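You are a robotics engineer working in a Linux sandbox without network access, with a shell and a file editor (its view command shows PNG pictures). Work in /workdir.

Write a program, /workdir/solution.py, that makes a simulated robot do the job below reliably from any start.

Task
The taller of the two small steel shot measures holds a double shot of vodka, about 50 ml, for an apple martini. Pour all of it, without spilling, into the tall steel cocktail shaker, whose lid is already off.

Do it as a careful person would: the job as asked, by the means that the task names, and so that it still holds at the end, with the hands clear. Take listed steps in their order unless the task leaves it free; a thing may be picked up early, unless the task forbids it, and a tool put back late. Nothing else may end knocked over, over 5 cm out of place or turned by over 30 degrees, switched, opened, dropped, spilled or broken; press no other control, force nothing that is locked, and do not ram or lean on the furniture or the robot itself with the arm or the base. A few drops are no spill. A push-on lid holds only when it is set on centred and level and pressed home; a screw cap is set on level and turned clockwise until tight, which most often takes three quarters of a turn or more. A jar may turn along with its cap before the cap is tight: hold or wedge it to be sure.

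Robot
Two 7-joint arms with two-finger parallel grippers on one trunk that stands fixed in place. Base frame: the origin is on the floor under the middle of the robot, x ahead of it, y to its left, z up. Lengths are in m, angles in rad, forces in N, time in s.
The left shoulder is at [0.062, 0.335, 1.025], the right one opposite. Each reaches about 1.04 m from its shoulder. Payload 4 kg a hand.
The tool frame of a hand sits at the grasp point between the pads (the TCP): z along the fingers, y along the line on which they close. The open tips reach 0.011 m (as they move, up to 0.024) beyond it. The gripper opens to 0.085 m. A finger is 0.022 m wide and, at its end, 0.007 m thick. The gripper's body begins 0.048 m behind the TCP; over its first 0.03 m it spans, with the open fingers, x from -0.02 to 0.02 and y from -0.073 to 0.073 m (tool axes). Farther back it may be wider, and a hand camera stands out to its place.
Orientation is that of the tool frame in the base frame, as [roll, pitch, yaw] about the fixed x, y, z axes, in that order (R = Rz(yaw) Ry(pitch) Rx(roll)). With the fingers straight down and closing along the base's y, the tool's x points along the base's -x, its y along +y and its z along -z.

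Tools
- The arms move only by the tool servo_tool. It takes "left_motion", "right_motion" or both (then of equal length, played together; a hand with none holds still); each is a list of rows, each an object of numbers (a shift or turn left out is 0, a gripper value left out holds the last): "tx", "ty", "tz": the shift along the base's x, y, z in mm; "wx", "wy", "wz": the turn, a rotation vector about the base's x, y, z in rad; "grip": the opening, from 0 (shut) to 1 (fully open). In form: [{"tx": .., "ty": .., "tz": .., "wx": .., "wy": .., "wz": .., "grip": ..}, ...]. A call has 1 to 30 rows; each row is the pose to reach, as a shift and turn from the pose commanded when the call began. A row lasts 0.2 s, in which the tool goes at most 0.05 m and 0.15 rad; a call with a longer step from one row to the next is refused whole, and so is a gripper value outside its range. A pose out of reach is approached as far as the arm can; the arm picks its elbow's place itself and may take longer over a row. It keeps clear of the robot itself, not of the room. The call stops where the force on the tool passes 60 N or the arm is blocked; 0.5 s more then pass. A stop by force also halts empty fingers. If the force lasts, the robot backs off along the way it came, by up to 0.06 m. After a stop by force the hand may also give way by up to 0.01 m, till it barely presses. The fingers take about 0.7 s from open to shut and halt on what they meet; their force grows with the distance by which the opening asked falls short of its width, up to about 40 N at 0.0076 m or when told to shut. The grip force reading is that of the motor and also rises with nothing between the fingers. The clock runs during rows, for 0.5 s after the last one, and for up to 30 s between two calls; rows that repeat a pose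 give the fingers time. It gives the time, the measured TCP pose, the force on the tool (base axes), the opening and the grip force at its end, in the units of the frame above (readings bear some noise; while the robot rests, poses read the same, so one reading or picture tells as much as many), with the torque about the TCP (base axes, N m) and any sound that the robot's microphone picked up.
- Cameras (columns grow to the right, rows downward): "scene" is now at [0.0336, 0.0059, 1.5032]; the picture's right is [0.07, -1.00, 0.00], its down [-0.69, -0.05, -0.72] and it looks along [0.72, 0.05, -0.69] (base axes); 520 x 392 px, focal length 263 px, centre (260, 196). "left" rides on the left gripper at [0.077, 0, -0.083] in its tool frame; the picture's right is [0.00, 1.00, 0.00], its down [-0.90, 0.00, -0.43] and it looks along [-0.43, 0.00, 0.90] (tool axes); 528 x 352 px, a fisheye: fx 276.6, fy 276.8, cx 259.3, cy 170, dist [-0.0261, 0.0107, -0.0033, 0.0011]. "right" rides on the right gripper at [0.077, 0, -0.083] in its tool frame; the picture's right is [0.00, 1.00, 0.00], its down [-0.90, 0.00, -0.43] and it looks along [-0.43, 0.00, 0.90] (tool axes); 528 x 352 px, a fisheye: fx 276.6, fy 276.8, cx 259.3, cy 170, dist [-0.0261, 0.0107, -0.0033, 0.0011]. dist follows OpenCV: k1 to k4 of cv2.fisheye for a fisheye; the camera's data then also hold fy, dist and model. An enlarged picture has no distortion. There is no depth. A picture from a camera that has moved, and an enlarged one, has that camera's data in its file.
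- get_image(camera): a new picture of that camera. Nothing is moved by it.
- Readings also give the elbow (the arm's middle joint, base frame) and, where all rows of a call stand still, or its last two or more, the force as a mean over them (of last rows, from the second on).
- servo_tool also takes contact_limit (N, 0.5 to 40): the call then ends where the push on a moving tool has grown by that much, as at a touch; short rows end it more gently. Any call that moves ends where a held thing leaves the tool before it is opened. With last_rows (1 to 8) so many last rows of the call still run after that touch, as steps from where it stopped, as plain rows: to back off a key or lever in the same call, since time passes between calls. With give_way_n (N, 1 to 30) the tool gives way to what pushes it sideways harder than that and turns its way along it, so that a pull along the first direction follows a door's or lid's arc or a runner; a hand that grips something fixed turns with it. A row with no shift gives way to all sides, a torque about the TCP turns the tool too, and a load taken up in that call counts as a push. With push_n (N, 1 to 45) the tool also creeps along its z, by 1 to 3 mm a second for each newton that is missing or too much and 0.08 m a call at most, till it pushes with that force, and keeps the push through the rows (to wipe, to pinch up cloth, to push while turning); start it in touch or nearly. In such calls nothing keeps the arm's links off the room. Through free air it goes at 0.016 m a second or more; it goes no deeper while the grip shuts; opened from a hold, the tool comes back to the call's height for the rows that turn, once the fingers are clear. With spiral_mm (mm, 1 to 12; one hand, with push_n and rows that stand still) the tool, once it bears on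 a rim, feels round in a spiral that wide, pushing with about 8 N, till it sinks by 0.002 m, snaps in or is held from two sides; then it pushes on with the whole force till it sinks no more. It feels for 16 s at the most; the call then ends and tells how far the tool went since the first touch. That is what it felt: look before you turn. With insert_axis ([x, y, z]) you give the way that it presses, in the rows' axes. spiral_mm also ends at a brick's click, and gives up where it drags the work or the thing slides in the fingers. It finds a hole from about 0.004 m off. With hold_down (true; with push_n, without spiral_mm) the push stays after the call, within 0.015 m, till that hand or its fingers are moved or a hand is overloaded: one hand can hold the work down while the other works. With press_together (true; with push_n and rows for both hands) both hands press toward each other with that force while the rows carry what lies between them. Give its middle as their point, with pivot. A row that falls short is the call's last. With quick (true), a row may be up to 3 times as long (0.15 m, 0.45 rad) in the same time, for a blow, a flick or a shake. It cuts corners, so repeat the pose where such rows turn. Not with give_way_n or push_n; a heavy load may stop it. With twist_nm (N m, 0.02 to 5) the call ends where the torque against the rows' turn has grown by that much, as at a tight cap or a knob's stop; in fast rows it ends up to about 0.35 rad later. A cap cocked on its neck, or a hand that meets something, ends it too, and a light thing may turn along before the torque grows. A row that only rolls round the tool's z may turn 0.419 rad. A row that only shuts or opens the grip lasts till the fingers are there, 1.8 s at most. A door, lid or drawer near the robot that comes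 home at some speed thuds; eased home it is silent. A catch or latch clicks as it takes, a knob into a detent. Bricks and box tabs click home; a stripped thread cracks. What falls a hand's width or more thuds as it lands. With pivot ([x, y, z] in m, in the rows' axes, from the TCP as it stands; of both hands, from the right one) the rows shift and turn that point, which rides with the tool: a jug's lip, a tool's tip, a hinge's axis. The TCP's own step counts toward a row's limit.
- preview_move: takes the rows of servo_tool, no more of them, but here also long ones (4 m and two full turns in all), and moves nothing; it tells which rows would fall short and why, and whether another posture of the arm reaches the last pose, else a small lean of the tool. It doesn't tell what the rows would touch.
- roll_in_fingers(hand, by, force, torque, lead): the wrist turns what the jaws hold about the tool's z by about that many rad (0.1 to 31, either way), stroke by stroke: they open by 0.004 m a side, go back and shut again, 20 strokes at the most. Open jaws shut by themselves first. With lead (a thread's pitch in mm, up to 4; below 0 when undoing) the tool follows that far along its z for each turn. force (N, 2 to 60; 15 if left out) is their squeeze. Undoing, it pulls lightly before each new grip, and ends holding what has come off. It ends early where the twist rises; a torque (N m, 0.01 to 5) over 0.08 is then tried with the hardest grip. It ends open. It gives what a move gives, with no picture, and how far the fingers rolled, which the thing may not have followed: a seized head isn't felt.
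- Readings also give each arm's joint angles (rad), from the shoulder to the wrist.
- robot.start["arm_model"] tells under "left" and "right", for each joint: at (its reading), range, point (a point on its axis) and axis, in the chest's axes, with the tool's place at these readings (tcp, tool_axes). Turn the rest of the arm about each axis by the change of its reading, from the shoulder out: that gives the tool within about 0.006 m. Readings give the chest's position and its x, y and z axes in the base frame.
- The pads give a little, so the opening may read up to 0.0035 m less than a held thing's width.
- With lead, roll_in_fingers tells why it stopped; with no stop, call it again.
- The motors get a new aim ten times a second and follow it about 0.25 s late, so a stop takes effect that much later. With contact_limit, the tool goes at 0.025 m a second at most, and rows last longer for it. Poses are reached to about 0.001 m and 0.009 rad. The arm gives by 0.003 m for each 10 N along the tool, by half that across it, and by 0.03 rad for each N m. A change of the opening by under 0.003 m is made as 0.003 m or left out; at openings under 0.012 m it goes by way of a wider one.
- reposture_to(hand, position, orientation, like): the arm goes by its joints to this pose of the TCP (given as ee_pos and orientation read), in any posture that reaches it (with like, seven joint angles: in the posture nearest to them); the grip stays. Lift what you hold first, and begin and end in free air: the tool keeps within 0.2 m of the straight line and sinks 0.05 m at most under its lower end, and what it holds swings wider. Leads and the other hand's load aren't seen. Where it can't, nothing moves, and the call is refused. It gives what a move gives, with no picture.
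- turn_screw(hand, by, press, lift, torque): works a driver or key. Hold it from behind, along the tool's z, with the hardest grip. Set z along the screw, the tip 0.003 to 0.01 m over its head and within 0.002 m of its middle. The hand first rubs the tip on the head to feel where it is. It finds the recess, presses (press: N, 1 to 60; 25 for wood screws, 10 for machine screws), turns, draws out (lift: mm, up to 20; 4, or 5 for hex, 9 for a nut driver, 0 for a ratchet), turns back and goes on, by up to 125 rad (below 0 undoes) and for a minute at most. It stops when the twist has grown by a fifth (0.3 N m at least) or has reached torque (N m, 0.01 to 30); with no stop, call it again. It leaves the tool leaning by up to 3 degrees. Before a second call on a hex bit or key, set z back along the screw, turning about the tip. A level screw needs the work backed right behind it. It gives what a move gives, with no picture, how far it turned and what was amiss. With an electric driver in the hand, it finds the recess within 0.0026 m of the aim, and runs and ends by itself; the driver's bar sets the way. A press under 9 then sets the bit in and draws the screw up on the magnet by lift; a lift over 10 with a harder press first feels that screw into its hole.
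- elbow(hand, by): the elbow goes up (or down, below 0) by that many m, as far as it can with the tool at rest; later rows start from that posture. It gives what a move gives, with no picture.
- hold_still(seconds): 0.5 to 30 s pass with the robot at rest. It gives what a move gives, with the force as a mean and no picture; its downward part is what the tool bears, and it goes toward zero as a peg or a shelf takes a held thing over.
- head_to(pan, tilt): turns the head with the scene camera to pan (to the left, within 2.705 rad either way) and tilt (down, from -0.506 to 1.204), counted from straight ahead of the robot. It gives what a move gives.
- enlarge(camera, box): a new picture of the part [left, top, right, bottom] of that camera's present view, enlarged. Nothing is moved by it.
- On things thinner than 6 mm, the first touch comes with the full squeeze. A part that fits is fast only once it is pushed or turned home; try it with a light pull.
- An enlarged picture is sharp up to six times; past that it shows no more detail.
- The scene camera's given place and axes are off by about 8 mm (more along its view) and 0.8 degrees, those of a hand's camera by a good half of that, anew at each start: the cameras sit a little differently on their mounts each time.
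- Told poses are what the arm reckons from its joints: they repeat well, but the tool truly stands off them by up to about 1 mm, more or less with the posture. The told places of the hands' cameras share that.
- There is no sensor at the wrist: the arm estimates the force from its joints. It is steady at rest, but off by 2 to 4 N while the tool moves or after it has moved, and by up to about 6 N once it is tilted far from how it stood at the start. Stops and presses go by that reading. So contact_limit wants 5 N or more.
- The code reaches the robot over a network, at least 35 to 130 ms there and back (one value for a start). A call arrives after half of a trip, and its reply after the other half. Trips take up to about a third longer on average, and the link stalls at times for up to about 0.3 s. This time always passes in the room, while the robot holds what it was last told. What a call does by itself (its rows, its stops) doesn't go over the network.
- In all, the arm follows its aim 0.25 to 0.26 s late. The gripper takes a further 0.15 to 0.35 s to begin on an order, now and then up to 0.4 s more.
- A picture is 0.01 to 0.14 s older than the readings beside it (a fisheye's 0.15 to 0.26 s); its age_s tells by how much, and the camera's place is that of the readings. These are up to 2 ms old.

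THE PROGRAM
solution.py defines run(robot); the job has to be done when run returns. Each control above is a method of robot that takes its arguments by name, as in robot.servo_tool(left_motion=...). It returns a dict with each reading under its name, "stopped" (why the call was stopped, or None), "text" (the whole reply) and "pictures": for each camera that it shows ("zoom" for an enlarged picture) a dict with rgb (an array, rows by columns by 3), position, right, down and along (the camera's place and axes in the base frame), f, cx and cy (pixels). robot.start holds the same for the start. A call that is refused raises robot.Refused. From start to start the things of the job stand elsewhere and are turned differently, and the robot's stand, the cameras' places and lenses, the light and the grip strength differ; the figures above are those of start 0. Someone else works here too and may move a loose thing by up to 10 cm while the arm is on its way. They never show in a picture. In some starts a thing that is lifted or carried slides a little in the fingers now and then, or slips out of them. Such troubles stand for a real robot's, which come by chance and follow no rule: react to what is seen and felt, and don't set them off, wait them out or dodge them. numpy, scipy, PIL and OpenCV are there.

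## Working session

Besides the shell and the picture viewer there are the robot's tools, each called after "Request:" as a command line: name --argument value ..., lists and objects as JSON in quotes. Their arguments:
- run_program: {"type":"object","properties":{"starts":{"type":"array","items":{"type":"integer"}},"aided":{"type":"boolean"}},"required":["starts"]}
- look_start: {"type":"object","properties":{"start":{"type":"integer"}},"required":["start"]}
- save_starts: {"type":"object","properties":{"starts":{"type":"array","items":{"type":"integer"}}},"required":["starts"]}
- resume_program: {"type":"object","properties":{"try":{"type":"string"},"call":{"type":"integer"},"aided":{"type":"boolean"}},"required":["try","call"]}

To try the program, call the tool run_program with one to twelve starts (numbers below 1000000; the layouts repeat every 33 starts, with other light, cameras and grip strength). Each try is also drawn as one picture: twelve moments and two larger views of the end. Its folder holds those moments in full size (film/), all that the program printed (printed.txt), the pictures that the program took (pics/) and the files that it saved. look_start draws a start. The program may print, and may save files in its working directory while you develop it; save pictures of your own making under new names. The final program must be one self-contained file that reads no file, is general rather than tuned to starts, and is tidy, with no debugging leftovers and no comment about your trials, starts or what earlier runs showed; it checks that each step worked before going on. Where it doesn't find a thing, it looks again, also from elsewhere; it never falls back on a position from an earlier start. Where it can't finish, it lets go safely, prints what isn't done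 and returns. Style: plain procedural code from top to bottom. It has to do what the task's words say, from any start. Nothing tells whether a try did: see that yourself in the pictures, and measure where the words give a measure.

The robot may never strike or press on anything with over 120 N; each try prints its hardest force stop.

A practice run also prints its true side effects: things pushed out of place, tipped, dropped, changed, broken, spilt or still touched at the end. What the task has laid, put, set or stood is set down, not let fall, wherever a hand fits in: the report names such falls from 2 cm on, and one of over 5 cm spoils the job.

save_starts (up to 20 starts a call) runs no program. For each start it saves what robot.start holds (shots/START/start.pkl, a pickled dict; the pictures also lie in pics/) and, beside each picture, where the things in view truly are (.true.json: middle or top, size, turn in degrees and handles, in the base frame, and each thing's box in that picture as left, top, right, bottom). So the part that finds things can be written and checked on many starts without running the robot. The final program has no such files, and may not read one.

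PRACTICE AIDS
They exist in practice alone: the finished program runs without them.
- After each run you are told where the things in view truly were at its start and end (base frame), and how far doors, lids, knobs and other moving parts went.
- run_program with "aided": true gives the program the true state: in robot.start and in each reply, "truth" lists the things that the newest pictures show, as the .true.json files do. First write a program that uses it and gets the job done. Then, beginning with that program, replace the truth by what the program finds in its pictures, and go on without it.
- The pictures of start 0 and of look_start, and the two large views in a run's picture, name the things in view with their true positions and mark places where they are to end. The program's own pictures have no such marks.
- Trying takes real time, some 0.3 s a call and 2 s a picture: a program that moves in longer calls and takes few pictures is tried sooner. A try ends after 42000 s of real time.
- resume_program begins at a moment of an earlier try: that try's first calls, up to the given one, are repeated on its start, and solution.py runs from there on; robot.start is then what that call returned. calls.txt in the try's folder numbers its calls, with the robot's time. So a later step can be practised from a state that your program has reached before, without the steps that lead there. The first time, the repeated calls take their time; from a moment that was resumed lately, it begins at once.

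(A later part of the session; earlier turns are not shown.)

```bash
cd /workdir; ls; ls dev dev/src* ; cat dev/build.sh; wc -l dev/src/*.py 2>/dev/null; ls runs | tail -30
```

```text
dev
pics
runs
shots
solution.py
src
start0
dev:
build.sh
ed.py
exp2.py
exp3.py
exp4.py
fits.py
h.py
held.py
kin.py
level.py
lib.py
log.sh
m.py
m0.png
m1.png
m2.png
m3.png
mont.py
ov.py
src_v1
t1.py
t2.py
t3.py
t4.py
t5.py
t6.py
t7.py
t8.py
tplan.py
v.png
v1.png
wrap.py
x1.py
xb.sh
xv.py

dev/src_v1:
a_head.py
b_geom.py
c_plan.py
d_see.py
e_move.py
f_look.py
g_job.py
cd /workdir
cat src/[a-z]_*.py > solution.py
if [ "$1" != final ]; then cat dev/wrap.py >> solution.py; echo "INSPECT=${1:-0}" >> solution.py; fi
python3 -c "import ast;ast.parse(open('solution.py').read())"
003_start0
004_start0
005_start0
006_start0
007_start0
008_start0
009_start0
010_start0
010_start7
011_start0
011_start2
011_start7
011_start8
012_start0
013_start0
014_start0
015_start0
016_start0
017_start0
018_start0
018_start1
018_start2
018_start3
018_start4
018_start5
```

```bash
cd /workdir; wc -l src/*.py; cat src/a_head.py src/b_geom.py src/c_plan.py
```

```text
   42 src/a_head.py
  167 src/b_geom.py
  129 src/c_plan.py
  256 src/d_see.py
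   59 src/e_move.py
  140 src/f_look.py
  224 src/g_job.py
 1017 total
"""Pour the double shot measure into the open cocktail shaker, then stand the measure back.

Both vessels are found by fitting their outlines to the pictures. One hand takes the measure
from the side, tips it over the shaker in a direction that keeps the stream off the fingers,
and sets it down where it stood. If it slips out, it is found again and stood in its place.

Lengths are in m and angles in rad. A tool's pose is (position, rotation). A vessel's place
is (foot, axis): the middle of its foot and the direction from there to its mouth.
"""
import itertools

import cv2
import numpy as np
from scipy import ndimage
from scipy.spatial.transform import Rotation

UP = np.array([0.0, 0.0, 1.0])
HANDS = ("left", "right")
WORKTOP = 0.92

# Heights, radii at the mouth and the foot, and how far the wall bulges.
MEASURE = {"name": "double measure", "height": 0.076, "mouth": 0.0181, "foot": 0.0184, "belly": 0.0002}
SHAKER = {"name": "shaker", "height": 0.135, "mouth": 0.0427, "foot": 0.0303, "belly": 0.0015}
SLIPPED_MEASURE = dict(MEASURE, may_lie=True)
# Rings on the measure: height, radius, half of the arc that shows, and number of samples.
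RIM_RINGS = ((0.076, 0.0172, 3.0, 24), (0.076, 0.0184, 3.0, 24))
GROOVE_RINGS = ((0.031, 0.0184, 1.0, 12), (0.018, 0.0184, 1.0, 12))
FOOT_RINGS = ((0.0, 0.0184, 1.3, 20),)

FULL_OPENING = 0.085
LOOSE_OPENING = 0.06
FINGER_TIP = 0.011      # of the open fingers beyond the TCP
GRIP_HEIGHT = 0.041     # of the pads' middle over the measure's foot
GRIP_AHEAD = 0.008      # of the measure's axis beyond the TCP
CARRY_HEIGHT = 0.157    # of the full measure's foot over the worktop, which clears the shaker
RETURN_GAP = 0.03       # to the worktop and the shaker on the way back
POUR_GAP = 0.010        # between the shaker and anything that moves during the pour
FULL_TILT = np.radians(116)
EMPTY_TILT = np.radians(105)
GOOD_FIT = 0.55         # share of an outline that has to lie on edges


# ---------------------------------------------------------------- geometry

def unit(v):
    return v / np.maximum(np.linalg.norm(v, axis=-1, keepdims=True), 1e-12)


def turn(vector):
    return Rotation.from_rotvec(vector).as_matrix()


def turn_between(first, second):
    return Rotation.from_matrix(second @ np.swapaxes(first, -1, -2)).as_rotvec()


def bearing(v):
    return np.arctan2(v[1], v[0])


def toward(heading):
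    return np.array([np.cos(heading), np.sin(heading), 0])


def apart(a, b):
    """Distance between two points as seen from above."""
    return np.linalg.norm((a - b)[..., :2], axis=-1)


def facing(heading, pitch):
    """Tool rotation with the camera on top and the fingers along a heading, pitched down."""
    return turn(UP * heading) @ turn([0, pitch, 0]) @ np.array([[0, 0, 1.0], [0, -1, 0], [1, 0, 0]])


def upright(place):
    return place[1][2] > 0.5


def square_round(middle, span, step):
    """A level grid of points."""
    ticks = np.arange(-span, span, step)
    return middle + np.stack([*np.meshgrid(ticks, ticks), np.zeros((len(ticks), len(ticks)))], -1)


def gap_between(first, second):
    """Distance and angle from one pose to another."""
    return np.linalg.norm(second[0] - first[0]), np.linalg.norm(turn_between(first[1], second[1]))


def part_way(first, second, part):
    return first[0] + part * (second[0] - first[0]), turn(part * turn_between(first[1], second[1])) @ first[1]


def paced(poses, speed=0.23, pace=0.3):
    """One pose a row along a path, from rest to rest, within a speed (m/s) and an acceleration (m/s^2)."""
    marks = np.cumsum([0] + [max(*np.multiply(gap_between(*pair), [1, 0.33]), 1e-6) for pair in zip(poses, poses[1:])])
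    for count in itertools.count(1):
        from_rest = np.minimum(np.arange(count), np.arange(count)[::-1]) + 0.6
        steps = 0.2 * np.minimum(0.2 * pace * from_rest, speed)
        if steps.sum() >= marks[-1]:
            break
    stations = np.interp(steps.cumsum() / steps.sum() * marks[-1], marks, np.arange(len(poses))) - 1e-9
    return [part_way(poses[int(station)], poses[int(station) + 1], station % 1) for station in stations]


def hand_balls(opening, held=None):
    """Balls (x, y, z, radius; tool frame) that cover the hand, the wrist and a held measure."""
    half = opening / 2
    balls = [(0, 0, -0.078, 0.036), (0.083, 0, -0.096, 0.024), (-0.044, 0, -0.1, 0.025), (-0.044, 0, -0.12, 0.025)]
    balls += [(0, 0, z, 0.048) for z in (-0.12, -0.16, -0.21, -0.26, -0.31)]
    balls += [(0.056, y, -0.153, 0.027) for y in (-0.03, 0, 0.03)]
    for side in (1, -1):
        balls += [(0, side * (half + 0.006), z - 0.2 * opening, 0.014) for z in (0.02, 0.008, -0.004)]
        balls += [(0, side * (half + 0.011), -0.022 - 0.2 * opening, 0.021),
                  (0, side * (half / 2 + 0.034), -0.05, 0.02), (0, side * 0.052, -0.064, 0.022)]
    if held is not None:
        foot, axis = held
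        balls += [(*(foot + z * axis), 0.021) for z in np.linspace(0.01, MEASURE["height"] - 0.01, 5)]
    return np.array(balls)


def shaker_gap(centres, radii, shaker):
    """Least distance from balls to the shaker, taken as a solid and given by its foot."""
    height = centres[..., 2] - shaker[2]
    wall = np.interp(height, [0, SHAKER["height"]], [SHAKER["foot"] + 3 * SHAKER["belly"], SHAKER["mouth"]])
    out, over = apart(centres, shaker) - wall, height - SHAKER["height"]
    return (np.hypot(np.maximum(out, 0), np.maximum(over, 0)) - radii).min(-1)


def hand_gap(pose, balls, shaker):
    return shaker_gap(pose[0] + balls[:, :3] @ pose[1].T, balls[:, 3], shaker)


def just_above(pose, balls, shaker, gap):
    """The pose raised until, from there up, the balls keep a gap to the shaker."""
    rises = np.arange(0, 0.25, 0.001)
    gaps = shaker_gap(pose[0] + balls[:, :3] @ pose[1].T + rises[:, None, None] * UP, balls[:, 3], shaker)
    return pose[0] + np.max(rises[gaps < gap], initial=0) * UP, pose[1]


def in_tool(pose, place):
    """A vessel's place in the tool frame; that of the held measure is called held."""
    return (place[0] - pose[0]) @ pose[1], place[1] @ pose[1]


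def holding(held, heading, tilt=0.0, lip=0.0):
    """Tool rotation that tilts the held measure toward a point of its rim, and that point (tool frame).

    lip counts round the rim from the point farthest from the wrist. The fingers keep the heading.
    """
    foot, axis = held
    ahead = unit(UP - axis[2] * axis)
    outward = np.cos(lip) * ahead + np.sin(lip) * np.cross(axis, ahead)
    up = np.cos(tilt) * axis - np.sin(tilt) * outward
    level = unit(UP - up[2] * up)
    rotation = turn(UP * heading) @ np.array([level, np.cross(up, level), up])
    return rotation, foot + MEASURE["height"] * axis + MEASURE["mouth"] * outward, outward


def standing(held, heading, foot):
    """Tool pose at which the held measure is upright with its foot at a point."""
    rotation = holding(held, heading)[0]
    return foot - rotation @ held[0], rotation


def approach_poses(place, heading, pitch):
    """Tool poses on the way to the measure: above it, just before it and around it."""
    foot, axis = place
    if not upright(place):
        heading = bearing(axis * (axis @ toward(heading)))
    rotation = facing(heading, pitch)
    around = foot + GRIP_HEIGHT * axis - GRIP_AHEAD * rotation[:, 2]
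    before = around - 0.053 * rotation[:, 2] + 0.012 * UP
    return [(np.r_[before[:2], WORKTOP + 0.235], rotation), (before, rotation), (around, rotation)]


def waiting_pose(held, heading, lip, shaker):
    """Tool pose beside the shaker's mouth, from which the hand's camera sees past the measure."""
    return standing(held, heading, shaker - 0.1 * toward(heading + np.sign(lip) * np.pi / 4) + CARRY_HEIGHT * UP)


def pouring_pose(held, heading, lip, shaker, tilt):
    """Tool pose with the measure's lip over the shaker's mouth, as low as the hand allows."""
    rotation, spout, outward = holding(held, heading, tilt, lip)
    way = rotation @ (np.cos(tilt) * outward + np.sin(tilt) * held[1])
    lead = np.interp(np.degrees(tilt), [0, 30, 60, 90], [0.012, 0.012, 0.0, -0.004])
    position = shaker + (SHAKER["height"] + 0.02) * UP + lead * way - rotation @ spout
    return just_above((position, rotation), hand_balls(2 * MEASURE["foot"], held), shaker, POUR_GAP)


def pour_path(pose, held, heading, lip, shaker):
    """Tool poses from a lifted measure to the end of its pour."""
    waiting = waiting_pose(held, heading, lip, shaker)
    poses = [part_way(pose, waiting, part) for part in (0.2, 0.4, 0.6, 0.8, 1)]
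    return poses + [pouring_pose(held, heading, lip, shaker, tilt) for tilt in np.linspace(0, FULL_TILT, 9)]


def return_path(pose, held, heading, home, shaker):
    """Tool poses that bring the measure upright over its home, no higher than needed, and then stand it there."""
    end, balls = standing(held, heading, home), hand_balls(2 * MEASURE["foot"], held)
    poses = [part_way(pose, end, part) for part in np.linspace(0, 1, 16)]
    heights = []
    for position, rotation in poses:
        low = WORKTOP + RETURN_GAP - (balls[:, :3] @ rotation[2] - balls[:, 3]).min()
        heights.append(just_above((np.r_[position[:2], low], rotation), balls, shaker, RETURN_GAP)[0][2])
    heights = np.maximum.accumulate(heights[::-1])[::-1]
    return [(np.r_[position[:2], z], rotation) for (position, rotation), z in zip(poses, [heights[0], *heights])] + [end]


# ---------------------------------------------------------------- arm model and planning

def arm_at(start, hand, joints):
    """TCP positions, tool rotations, joint points and joint axes for rows of joint angles."""
    model = start["arm_model"][hand]
    joints = np.atleast_2d(joints)
    rotation = np.tile(np.transpose(start["chest axes"]), (len(joints), 1, 1))
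    shift = np.tile(start["chest position"], (len(joints), 1))
    points, axes = [], []
    for k in range(7):
        points.append(rotation @ model["point"][k] + shift)
        axes.append(rotation @ model["axis"][k])
        rotation = turn(axes[k] * (joints[:, k:k + 1] - model["at"][k])) @ rotation
        shift = points[k] - rotation @ model["point"][k]
    tool = rotation @ np.transpose(model["tool_axes"])
    return rotation @ model["tcp"] + shift, tool, np.stack(points, 1), np.stack(axes, 1)


def arm_toward(start, hand, joints, positions, rotations, rounds):
    """Damped least-squares steps toward one pose for each row of joints; also what each still misses."""
    low, high = np.transpose(start["arm_model"][hand]["range"])
    for _ in range(rounds):
        position, tool, points, axes = arm_at(start, hand, joints)
        miss = np.hstack([positions - position, 0.3 * turn_between(tool, rotations)])
        slope = np.concatenate([np.cross(axes, position[:, None] - points), 0.3 * axes], 2)
        step = (slope @ np.linalg.solve(slope.transpose(0, 2, 1) @ slope + 1e-4 * np.eye(6), miss[..., None]))[..., 0]
        joints = np.clip(joints + step / np.maximum(1, np.abs(step).max(1, keepdims=True) / 0.4), low, high)
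    return joints, np.linalg.norm(miss, axis=1), points


def folded(start, hand, direction):
    """Joint angles with the hand high, close to its shoulder and on the given side of it."""
    return np.array([direction * start["arm_model"][hand]["axis"][0][2], 0, 0, 1.25, 0, 1.7, 0])


def shoulder_of(start, hand):
    return np.array(start["chest position"]) + start["arm_model"][hand]["point"][1]


def trace(job, hand, joints, paths):
    """Follow one path of poses from each row of joints: the cost (infinite if it fails) and the last joints."""
    low, high = np.transpose(job["start"]["arm_model"][hand]["range"])
    worst, travel = np.zeros(len(paths)), np.zeros(len(paths))
    for poses in zip(*paths):
        after, miss, points = arm_toward(job["start"], hand, joints, *map(np.array, zip(*poses)), 5)
        step = np.abs(after - joints).max(1)
        room = np.minimum(after - low, high - after).min(1)
        forearm = np.linspace(points[:, 3], points[:, 5], 6, axis=1)
        fails = ((miss > 0.002) | (room < 0.03) | (step > 0.9) | (shaker_gap(forearm, 0.055, job["shaker"]) < 0.03)
                 | (forearm[..., 2].min(1) < WORKTOP + 0.1) | (apart(forearm, np.zeros(3)).min(1) < 0.2))
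        strain = (4 * np.maximum(0.35 - room, 0) + 3 * np.maximum(0.75 - after[:, 3], 0)
                  + 3 * np.maximum(0.35 - np.abs(after[:, 5]), 0)
                  + 10 * np.maximum(WORKTOP + 0.28 - points[:, 3, 2], 0))
        worst = np.maximum(worst, np.where(fails, np.inf, strain))
        travel += step ** 2
        joints = after
    return worst + 0.5 * travel, joints


def ranked(job, hand, plans):
    """Those plans whose path the arm can follow from their joints, the cheapest first."""
    if not plans:
        return []
    costs, ends = trace(job, hand, np.array([plan["joints"] for plan in plans]), [plan["path"] for plan in plans])
    plans = [dict(plan, cost=plan["cost"] + cost, last_joints=end) for plan, cost, end in zip(plans, costs, ends)]
    return sorted((plan for plan in plans if plan["cost"] < np.inf), key=lambda plan: plan["cost"])


def pour_plans(job, hand, joints, pose, held):
    """Ways to pour from a pose with the measure in the hand."""
    straight = bearing(job["shaker"] - shoulder_of(job["start"], hand))
    ways = itertools.product(straight + np.radians(np.arange(-72, 73, 12)), np.radians([40, -40, 55, -55, 70, -70]))
    return ranked(job, hand, [{"heading": heading, "lip": lip, "cost": 3 * abs(lip), "joints": joints,
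                               "path": pour_path(pose, held, heading, lip, job["shaker"])} for heading, lip in ways])


def return_plans(job, hand, joints, pose, held):
    """Ways to stand the measure in its place from a pose with it in the hand."""
    plans = []
    for heading in bearing(job["home"]) + np.radians(np.arange(-120, 121, 10)):
        path = return_path(pose, held, heading, job["home"], job["shaker"])
        gap = min(hand_gap((path[-1][0] + rise * UP, path[-1][1]), hand_balls(LOOSE_OPENING, held), job["shaker"])
                  for rise in (0, 0.04, 0.08, 0.12))
        if gap > 0.006:
            plans.append({"heading": heading, "cost": 60 * max(0.04 - gap, 0), "joints": joints, "path": path})
    return ranked(job, hand, plans)


def grip_choices(place):
    """Heading, pitch, cost and a first guess at the wrist's joints for each way to grip the measure."""
    if upright(place):
        return [(bearing(place[0]) + aside, pitch, 0.5 * aside ** 2 + 3 * pitch, (0, -0.6, 0))
                for aside in np.radians(np.arange(-90, 91, 10)) for pitch in np.radians([20, 32])]
    # The wrist has to lean toward a lying measure's mouth, to be above it once it stands.
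    return [(bearing(place[1] * (pitch - np.pi / 2)), pitch, 0, (0, 0.9, roll))
            for pitch in np.radians([32, 45, 110, 120, 130]) for roll in (-2.2, 0, 2.2)]


def grip_plans(job, hand):
    """Ways to take the measure with a hand and lift it."""
    start, balls, plans = job["start"], hand_balls(FULL_OPENING), []
    for heading, pitch, cost, wrist in grip_choices(job["measure"]):
        above, before, around = approach_poses(job["measure"], heading, pitch)
        lifted = (around[0] + CARRY_HEIGHT * UP, around[1])
        path = [part_way(*pair, part) for pair in ((above, before), (around, lifted)) for part in np.linspace(0, 1, 5)]
        gap = min(hand_gap(pose, balls, job["shaker"]) for pose in path)
        if gap > 0.008:
            swing = folded(start, hand, bearing(above[0] - 0.31 * above[1][:, 2] - shoulder_of(start, hand)))[0]
            plans.append({"hand": hand, "heading": heading, "pitch": pitch, "cost": cost + 60 * max(0.045 - gap, 0),
                          "path": path, "held": in_tool(around, job["measure"]), "joints": [swing, 0.4, 0, 1.9, *wrist]})
    if not plans:
        return []
    firsts = map(np.array, zip(*[plan["path"][0] for plan in plans]))
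    postures, _, _ = arm_toward(start, hand, np.array([plan["joints"] for plan in plans]), *firsts, 30)
    return ranked(job, hand, [dict(plan, joints=joints) for plan, joints in zip(plans, postures)])


def whole_plans(job):
    """Grips of either hand, each with the ways to go on from it, the cheapest first."""
    onward_plans = pour_plans if job["vodka"] == "in the measure" else return_plans
    plans = []
    for hand in HANDS:
        for plan in grip_plans(job, hand)[:6]:
            onward = onward_plans(job, hand, plan["last_joints"], plan["path"][-1], plan["held"])
            if onward:
                plans.append(dict(plan, cost=plan["cost"] + onward[0]["cost"], onward=onward))
    return sorted(plans, key=lambda plan: plan["cost"])
```

```bash
cd /workdir; cat src/d_see.py src/e_move.py
```

```text
# ---------------------------------------------------------------- reading pictures

def camera_axes(picture):
    return np.array([picture["right"], picture["down"], picture["along"]])


def project(picture, points):
    x, y, z = np.moveaxis((points - picture["position"]) @ camera_axes(picture).T, -1, 0)
    if picture.get("model") == "fisheye":
        radius = np.maximum(np.hypot(x, y), 1e-9)
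        angle = np.arctan2(radius, z)
        scale = angle * np.polyval([*picture["dist"][::-1], 1], angle ** 2) / radius
    else:
        scale = 1 / np.maximum(z, 1e-3)
    return np.stack([picture["cx"] + picture["f"] * scale * x,
                     picture["cy"] + picture.get("fy", picture["f"]) * scale * y], -1) - 0.5


def in_frame(picture, pixels, border=3):
    return np.all((pixels >= border) & (pixels < np.array(picture["rgb"].shape[1::-1]) - border), -1)


def brightness(picture, blur=0.8):
    """Logarithmic grey values, so that contrasts don't depend on the light."""
    grey = picture["rgb"].astype(np.float32).mean(2)
    return cv2.GaussianBlur(np.log(grey + 0.15 * float(np.percentile(grey, 90)) + 1), (0, 0), blur)


def sample(image, pixels):
    return ndimage.map_coordinates(image, [pixels[..., 1], pixels[..., 0]], order=1, mode="nearest")


def spokes(axis, offset, angles):
    """Unit vectors square to an axis, at angles round it from the side on which an offset lies."""
    aside = unit(np.cross(axis, offset))[..., None, :]
    return np.cos(angles)[..., None] * np.cross(aside, axis) + np.sin(angles)[..., None] * aside


def outline(vessel, foot, axis, eye, every=1):
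    """Points, tangents and part names of a vessel's outline as an eye sees it; foot may hold many feet."""
    parts = np.repeat(["mouth", "foot", "wall"], [60, 16, 36])[::every]
    rise = np.r_[np.ones(60), np.zeros(16), np.tile(np.linspace(0.05, 0.95, 18), 2)][::every, None]
    sweep = np.r_[np.linspace(-0.98, 0.98, 60), np.linspace(-0.9, 0.9, 16), np.repeat([1, -1], 18)][::every]
    taper = (vessel["mouth"] - vessel["foot"]) / vessel["height"]
    over, out = ((eye - foot) @ axis)[..., None], np.linalg.norm(np.cross(axis, eye - foot), axis=-1, keepdims=True)
    graze = np.arccos(np.clip((vessel["foot"] + taper * over) / out, -1, 1))
    outward = spokes(axis, eye - foot, sweep * np.where((parts == "mouth") & (over > vessel["height"]), np.pi, graze))
    radius = vessel["foot"] + rise * vessel["height"] * taper + 4 * rise * (1 - rise) * vessel["belly"]
    tangents = np.where(parts[:, None] == "wall", axis + taper * outward, np.cross(axis, outward))
    return foot[..., None, :] + rise * vessel["height"] * axis + radius * outward, tangents, parts


def ring_outline(rings, axis, offset):
    """Points (from the foot) and tangents of rings on the measure, as seen from an offset."""
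    outward = [spokes(axis, offset, np.linspace(-half, half, count)) for _, _, half, count in rings]
    points = [ring[0] * axis + ring[1] * out for ring, out in zip(rings, outward)]
    return np.vstack(points), np.cross(axis, np.vstack(outward))


def finger_outline(opening):
    """Points, tangents and part names (tool frame) of the open pads' edges that face the background."""
    points, tangents = [], []
    for side in (1, -1):
        y = side * opening / 2
        for first, second in (((0.011, y + side * 0.006, FINGER_TIP), (0.011, y + side * 0.001, FINGER_TIP)),
                              ((0.009, y, FINGER_TIP), (-0.006, y, FINGER_TIP)),
                              ((-0.011, y, FINGER_TIP - 0.005), (-0.011, y, FINGER_TIP - 0.03))):
            points += list(np.linspace(first, second, 10))
            tangents += [side * unit(np.subtract(second, first))] * 10
    return np.array(points), np.array(tangents), np.array(["pad"] * len(points))


def behind_balls(eye, points, balls):
    """Which points are hidden from the eye by any of the balls (base frame)."""
    rays, offsets = unit(points - eye), balls[:, :3] - eye
    depth = rays @ offsets.T
    crossed = (offsets ** 2).sum(1) - depth ** 2 < balls[:, 3] ** 2
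    return np.any(crossed & (depth > 0.04) & (depth < np.linalg.norm(points - eye, axis=-1, keepdims=True)), -1)


def drawn(picture, points, tangents):
    """An outline's pixels, with the directions along it and across it (toward a pad's dark side)."""
    pixels = project(picture, points)
    along = unit(project(picture, points + 1e-4 * tangents) - pixels)
    return pixels, along, along[..., ::-1] * [1, -1]


def darkest_inside(picture, points, tangents, slack):
    """Which of many outlines best encloses something dark, to within a slack (m)."""
    reach = slack * picture["f"] / np.linalg.norm(points.mean((0, 1)) - picture["position"])
    image = brightness(picture, reach / 2)
    pixels, _, across = drawn(picture, points, tangents)
    contrast = sample(image, pixels - reach * across) - sample(image, pixels + reach * across)
    return np.argmax(np.tanh(1.5 * contrast).mean(1))


def edge_agreement(picture, points, tangents, blur):
    """For each point of many outlines, how well (-1 to 1) the picture's edges run along it, to within a blur (px)."""
    down, right = np.gradient(brightness(picture))
    doubled = ndimage.gaussian_filter(((right + 1j * down) / (np.hypot(right, down) + 0.008)) ** 2, blur)
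    pixels, _, across = drawn(picture, points, tangents)
    return in_frame(picture, pixels) * np.real(sample(doubled, pixels) * (across[..., 0] - 1j * across[..., 1]) ** 2)


def fit_edges(picture, model, spread, searches, cover=None):
    """Fit model(values) -> outline to a picture's edges, from values of zero with the given spread.

    searches holds the half-widths (m) in which edges are sought, round by round; cover holds balls that
    may hide some of the outline. Gives the values and, for each point, its part, whether it is in view
    and whether it lies on an edge.
    """
    image = brightness(picture)
    slopes = np.gradient(image)[::-1]
    values, spread = np.zeros(len(spread)), np.array(spread)
    for search in searches:
        points, tangents, parts = model(values)
        pixels, along, across = drawn(picture, points, tangents)
        seen = in_frame(picture, pixels)
        if cover is not None:
            seen &= ~behind_balls(picture["position"], points, cover)
        per_metre = picture["f"] / np.linalg.norm(points.mean(0) - picture["position"])
        width = max(search * per_metre, 2.0)
        offsets = np.arange(-width - 1, width + 1.1, 0.25)
        strip = (pixels[:, None, None] + offsets[:, None, None] * across[:, None, None]
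                 + np.linspace(-2, 2, 5)[:, None] * along[:, None, None])
        slope = np.stack([sample(s, strip).mean(2) for s in slopes], -1)
        strength = np.abs((slope * across[:, None]).sum(2)) - 1.5 * np.abs((slope * along[:, None]).sum(2))
        peaks = np.zeros_like(strength)
        peaks[:, 1:-1] = (strength[:, 1:-1] > strength[:, :-2]) & (strength[:, 1:-1] >= strength[:, 2:])
        peaks *= np.maximum(strength, 0)
        best = np.argmax(peaks / (peaks + 0.03) * np.exp(-0.5 * (offsets / width) ** 2), 1)
        miss, found = offsets[best], peaks[np.arange(len(best)), best]
        moves = np.stack([((project(picture, model(values + step)[0]) - pixels) * across).sum(1) / 1e-5
                          for step in 1e-5 * np.eye(len(values))], 1)
        change = np.zeros(len(values))
        for scale in np.geomspace(width, max(0.15 * width, 0.7), 6):
            weight = seen * found / (found + 0.02) / (1 + ((miss - moves @ change) / scale) ** 2) ** 2 / 10
            change = np.linalg.solve(moves.T @ (weight[:, None] * moves) + np.diag(spread ** -2),
                                     moves.T @ (weight * miss) - values / spread ** 2)
        values = values + change
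    on_edge = (found > 0.007) & (np.abs(miss - moves @ change) < max(0.0008 * per_metre, 1.2))
    return values, parts, seen, on_edge


def fit_quality(parts, seen, on_edge):
    """Share of a vessel's visible outline that lies on edges, marked down where little of it is in view."""
    mouth = parts == "mouth"
    if seen[mouth].mean() < 0.3:
        return 0.0
    weights = seen * np.where(mouth, 1, 1.7)
    return min(weights @ on_edge / (weights.sum() + 8), on_edge[mouth & seen].mean())


def best_peaks(score, size, least, count):
    """Rows and columns of the highest local maxima of a map."""
    peaks = (score == ndimage.maximum_filter(score, size)) & (score > least)
    return [tuple(peak) for peak in np.argwhere(peaks)[np.argsort(-score[peaks])[:count]]]


def standing_places(picture, vessel, middle, span, cover, count):
    """Places of likely upright vessels near a point: the picture is redrawn from above and searched for dark mouths."""
    step = vessel["mouth"] / 10
    feet = square_round(np.r_[middle[:2], WORKTOP], span + 12 * step, step)
    pixels = project(picture, feet + vessel["height"] * UP)
    blur = max(0.4 * step * picture["f"] / np.linalg.norm(middle - picture["position"]), 0.5)
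    slopes = np.gradient(cv2.GaussianBlur(sample(brightness(picture, blur), pixels), (0, 0), 1.0))[::-1]
    hidden = behind_balls(picture["position"], feet[::4, ::4] + vessel["height"] * UP, cover)
    hidden = hidden.repeat(4, 0).repeat(4, 1)[:len(feet), :len(feet)]
    weight = (in_frame(picture, pixels) & ~hidden) / (np.hypot(*slopes) + 0.03)
    offsets = square_round(np.zeros(3), 12.5, 1)[..., :2] + 0.5
    ring = np.exp(-0.5 * (np.linalg.norm(offsets, axis=2) - 9.8) ** 2 / 0.6 ** 2)
    score = sum(cv2.filter2D(slopes[k] * weight, -1, unit(offsets)[..., k] * ring / ring.sum()) for k in (0, 1))
    return [(feet[peak], UP) for peak in best_peaks(score, 11, 0.12, count)]


def lying_places(picture, middle, span, count):
    """Places near a point where the measure is likely to lie on its side."""
    eye, step = picture["position"], 0.002 + span / 120
    middles = square_round(np.r_[middle[:2], WORKTOP + MEASURE["foot"]], span, step)
    blur = 0.5 * step * picture["f"] / np.linalg.norm(middle - eye)
    axes = [toward(bearing(eye - middle) + aside) for aside in np.radians(np.arange(-90, 91, 10))]
    scores = np.array([edge_agreement(picture, *outline(MEASURE, middles - MEASURE["height"] / 2 * axis, axis, eye, 4)[:2],
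                                      blur).mean(-1) for axis in axes])
    places = [(middles[peak], axes[scores.argmax(0)[peak]]) for peak in best_peaks(scores.max(0), 7, 0.1, count)]
    return [(middle - MEASURE["height"] / 2 * axis, axis) for middle, axis in places]


def mouth_ahead(picture, place):
    """A lying measure's place the right way round: both ends are hollow, but the grooves are nearer the foot."""
    places, scores = [place, (place[0] + MEASURE["height"] * place[1], -place[1])], []
    for foot, axis in places:
        points, tangents = ring_outline(GROOVE_RINGS, axis, picture["position"] - foot)
        blur = 0.0015 * picture["f"] / np.linalg.norm(foot - picture["position"])
        scores.append(edge_agreement(picture, foot + points, tangents, blur).mean())
    return places[np.argmax(scores)]


def fit_vessel(picture, vessel, place, cover):
    """The quality (0 to 1) and the place of a vessel's outline when fitted to the picture from a rough place."""
    def model(values):
        axis = unit(place[1] + np.r_[values[3:5], 0])
        shape = dict(vessel, foot=vessel["foot"] * (1 + values[5]))
        return outline(shape, middle + values[:3] - half * axis, axis, picture["position"])

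    half = vessel["height"] / 2
    middle = place[0] + half * place[1]
    lean = 0.006 if upright(place) else 0.2
    spread = [0.04, 0.04, 0.004 + 0.02 * np.linalg.norm(middle - picture["position"]), lean, lean, 0.025]
    values, *fit = fit_edges(picture, model, spread, vessel["mouth"] * np.array([0.2, 0.15, 0.1, 0.06, 0.04]), cover)
    axis = UP if upright(place) else unit(place[1] + np.r_[values[3:5], 0])
    fitted = middle + np.r_[values[:2], 0] - half * axis, axis
    return fit_quality(*fit), fitted if upright(place) else mouth_ahead(picture, fitted)


def vessels_in(picture, vessel, guess, span, cover, count):
    """Vessels of this kind within a span of a guessed place, as (quality, place), the best first."""
    middle = guess[0] + vessel["height"] / 2 * guess[1]
    places = [guess] + standing_places(picture, vessel, middle, span, cover, count)
    if vessel.get("may_lie"):
        places += lying_places(picture, middle, span, count)
    return sorted((fit_vessel(picture, vessel, place, cover) for place in places), key=lambda item: -item[0])


def camera_offset(picture, pose, opening):
    """How far a hand's camera sits off its told position (tool frame), by its open fingers; None if unclear."""
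    points, tangents, parts = finger_outline(opening)
    points, tangents = pose[0] + points @ pose[1].T, tangents @ pose[1].T
    grid = np.array(list(itertools.product(np.arange(-0.018, 0.0181, 0.0012), repeat=3)))
    rough = grid[darkest_inside(picture, points - grid[:, None], tangents, 0.001)]
    fine, _, _, on_edge = fit_edges(picture, lambda v: (points - rough - v, tangents, parts),
                                    [0.003] * 3, [0.001, 0.0006, 0.0004])
    return (rough + fine) @ pose[1] if on_edge.mean() > 0.66 else None


def held_in(picture, pose, held):
    """The measure's place in the tool frame after it may have slid or swung between the pads; None if unclear."""
    foot, axis = held
    points, tangents = ring_outline(RIM_RINGS + GROOVE_RINGS + FOOT_RINGS, axis, -UP)
    top, points = foot + MEASURE["height"] * axis, points - MEASURE["height"] * axis
    rim = np.abs(points @ axis) < 0.001
    best = np.zeros(4)
    for blur, steps, counts in ((5, [0.0015, 0, 0.0015, 0.1], [11, 0, 9, 3]),
                                (2, [0.001, 0.001, 0.001, 0.02], [3, 1, 3, 8]),
                                (1.2, [0.0004, 0.0003, 0.0004, 0.008], [3, 2, 3, 2])):
        grid = best + steps * np.array(list(itertools.product(*[range(-count, count + 1) for count in counts])))
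        swings = turn(grid[:, 3:] * [0, 1, 0])
        rotations = (pose[1] @ swings).transpose(0, 2, 1)
        tops = pose[0] + (top + grid[:, :3]) @ pose[1].T
        agreement = edge_agreement(picture, tops[:, None] + points @ rotations, tangents @ rotations, blur)
        pick = np.argmax(agreement.mean(1) - 0.15 * np.abs(grid[:, 3]) - np.linalg.norm(grid[:, :3], axis=1))
        best = grid[pick]
    if agreement[pick, rim].mean() < 0.3:
        return None
    return top + best[:3] - MEASURE["height"] * swings[pick] @ axis, swings[pick] @ axis


# ---------------------------------------------------------------- moving

def pose_of(job, hand=None):
    """The measured pose of a hand, by default the working one."""
    readings, hand = job["readings"], hand or job["hand"]
    return np.array(readings[hand + "_ee_pos"]), Rotation.from_euler("xyz", readings[hand + "_orientation"]).as_matrix()


def rows_for(job, poses):
    """The poses as the argument of servo_tool or preview_move."""
    position, rotation = pose_of(job)
    rows = [np.r_[1000 * (pose[0] - position), turn_between(rotation, pose[1])].tolist() for pose in poses]
    return {job["hand"] + "_motion": [dict(zip(("tx", "ty", "tz", "wx", "wy", "wz"), row)) for row in rows]}


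def reachable(job, poses):
    return "fall short" not in job["robot"].preview_move(**rows_for(job, poses))["text"]


def play(job, poses, **options):
    """Go through poses, one a row; tells whether the tool came to the last."""
    for first in range(0, len(poses), 30):
        job["readings"] = job["robot"].servo_tool(**rows_for(job, poses[first:first + 30]), **options)
        if job["readings"]["stopped"]:
            return False
    return np.all(np.less(gap_between(pose_of(job), poses[-1]), [0.005, 0.04]))


def glide(job, *poses, **limits):
    """Take the working hand smoothly through poses; tells whether it came to the last."""
    return play(job, paced([pose_of(job), *poses], **limits))


def set_fingers(job, openings):
    rows = [{"grip": float(opening / FULL_OPENING)} for opening in openings]
    job["readings"] = job["robot"].servo_tool(**{job["hand"] + "_motion": rows})


def take_posture(job, hand, joints):
    """Bring an empty arm into a posture; tells whether it got there."""
    position, rotation, _, _ = arm_at(job["start"], hand, joints)
    try:
        job["readings"] = job["robot"].reposture_to(
            hand=hand, position=position[0].tolist(), like=joints.tolist(),
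            orientation=Rotation.from_matrix(rotation[0]).as_euler("xyz").tolist())
    except job["robot"].Refused:
        return False
    return np.linalg.norm(pose_of(job, hand)[0] - position[0]) < 0.01


def park(job, hand):
    """Fold an arm to its own side, out of the head's view and of the other arm's way."""
    start = job["start"]
    out = pose_of(job, hand)[0] - shoulder_of(start, hand)
    if np.linalg.norm(out[:2]) > 0.45:
        take_posture(job, hand, folded(start, hand, bearing(out)))
    return take_posture(job, hand, folded(start, hand, 1.5 if hand == "left" else -1.6))
```

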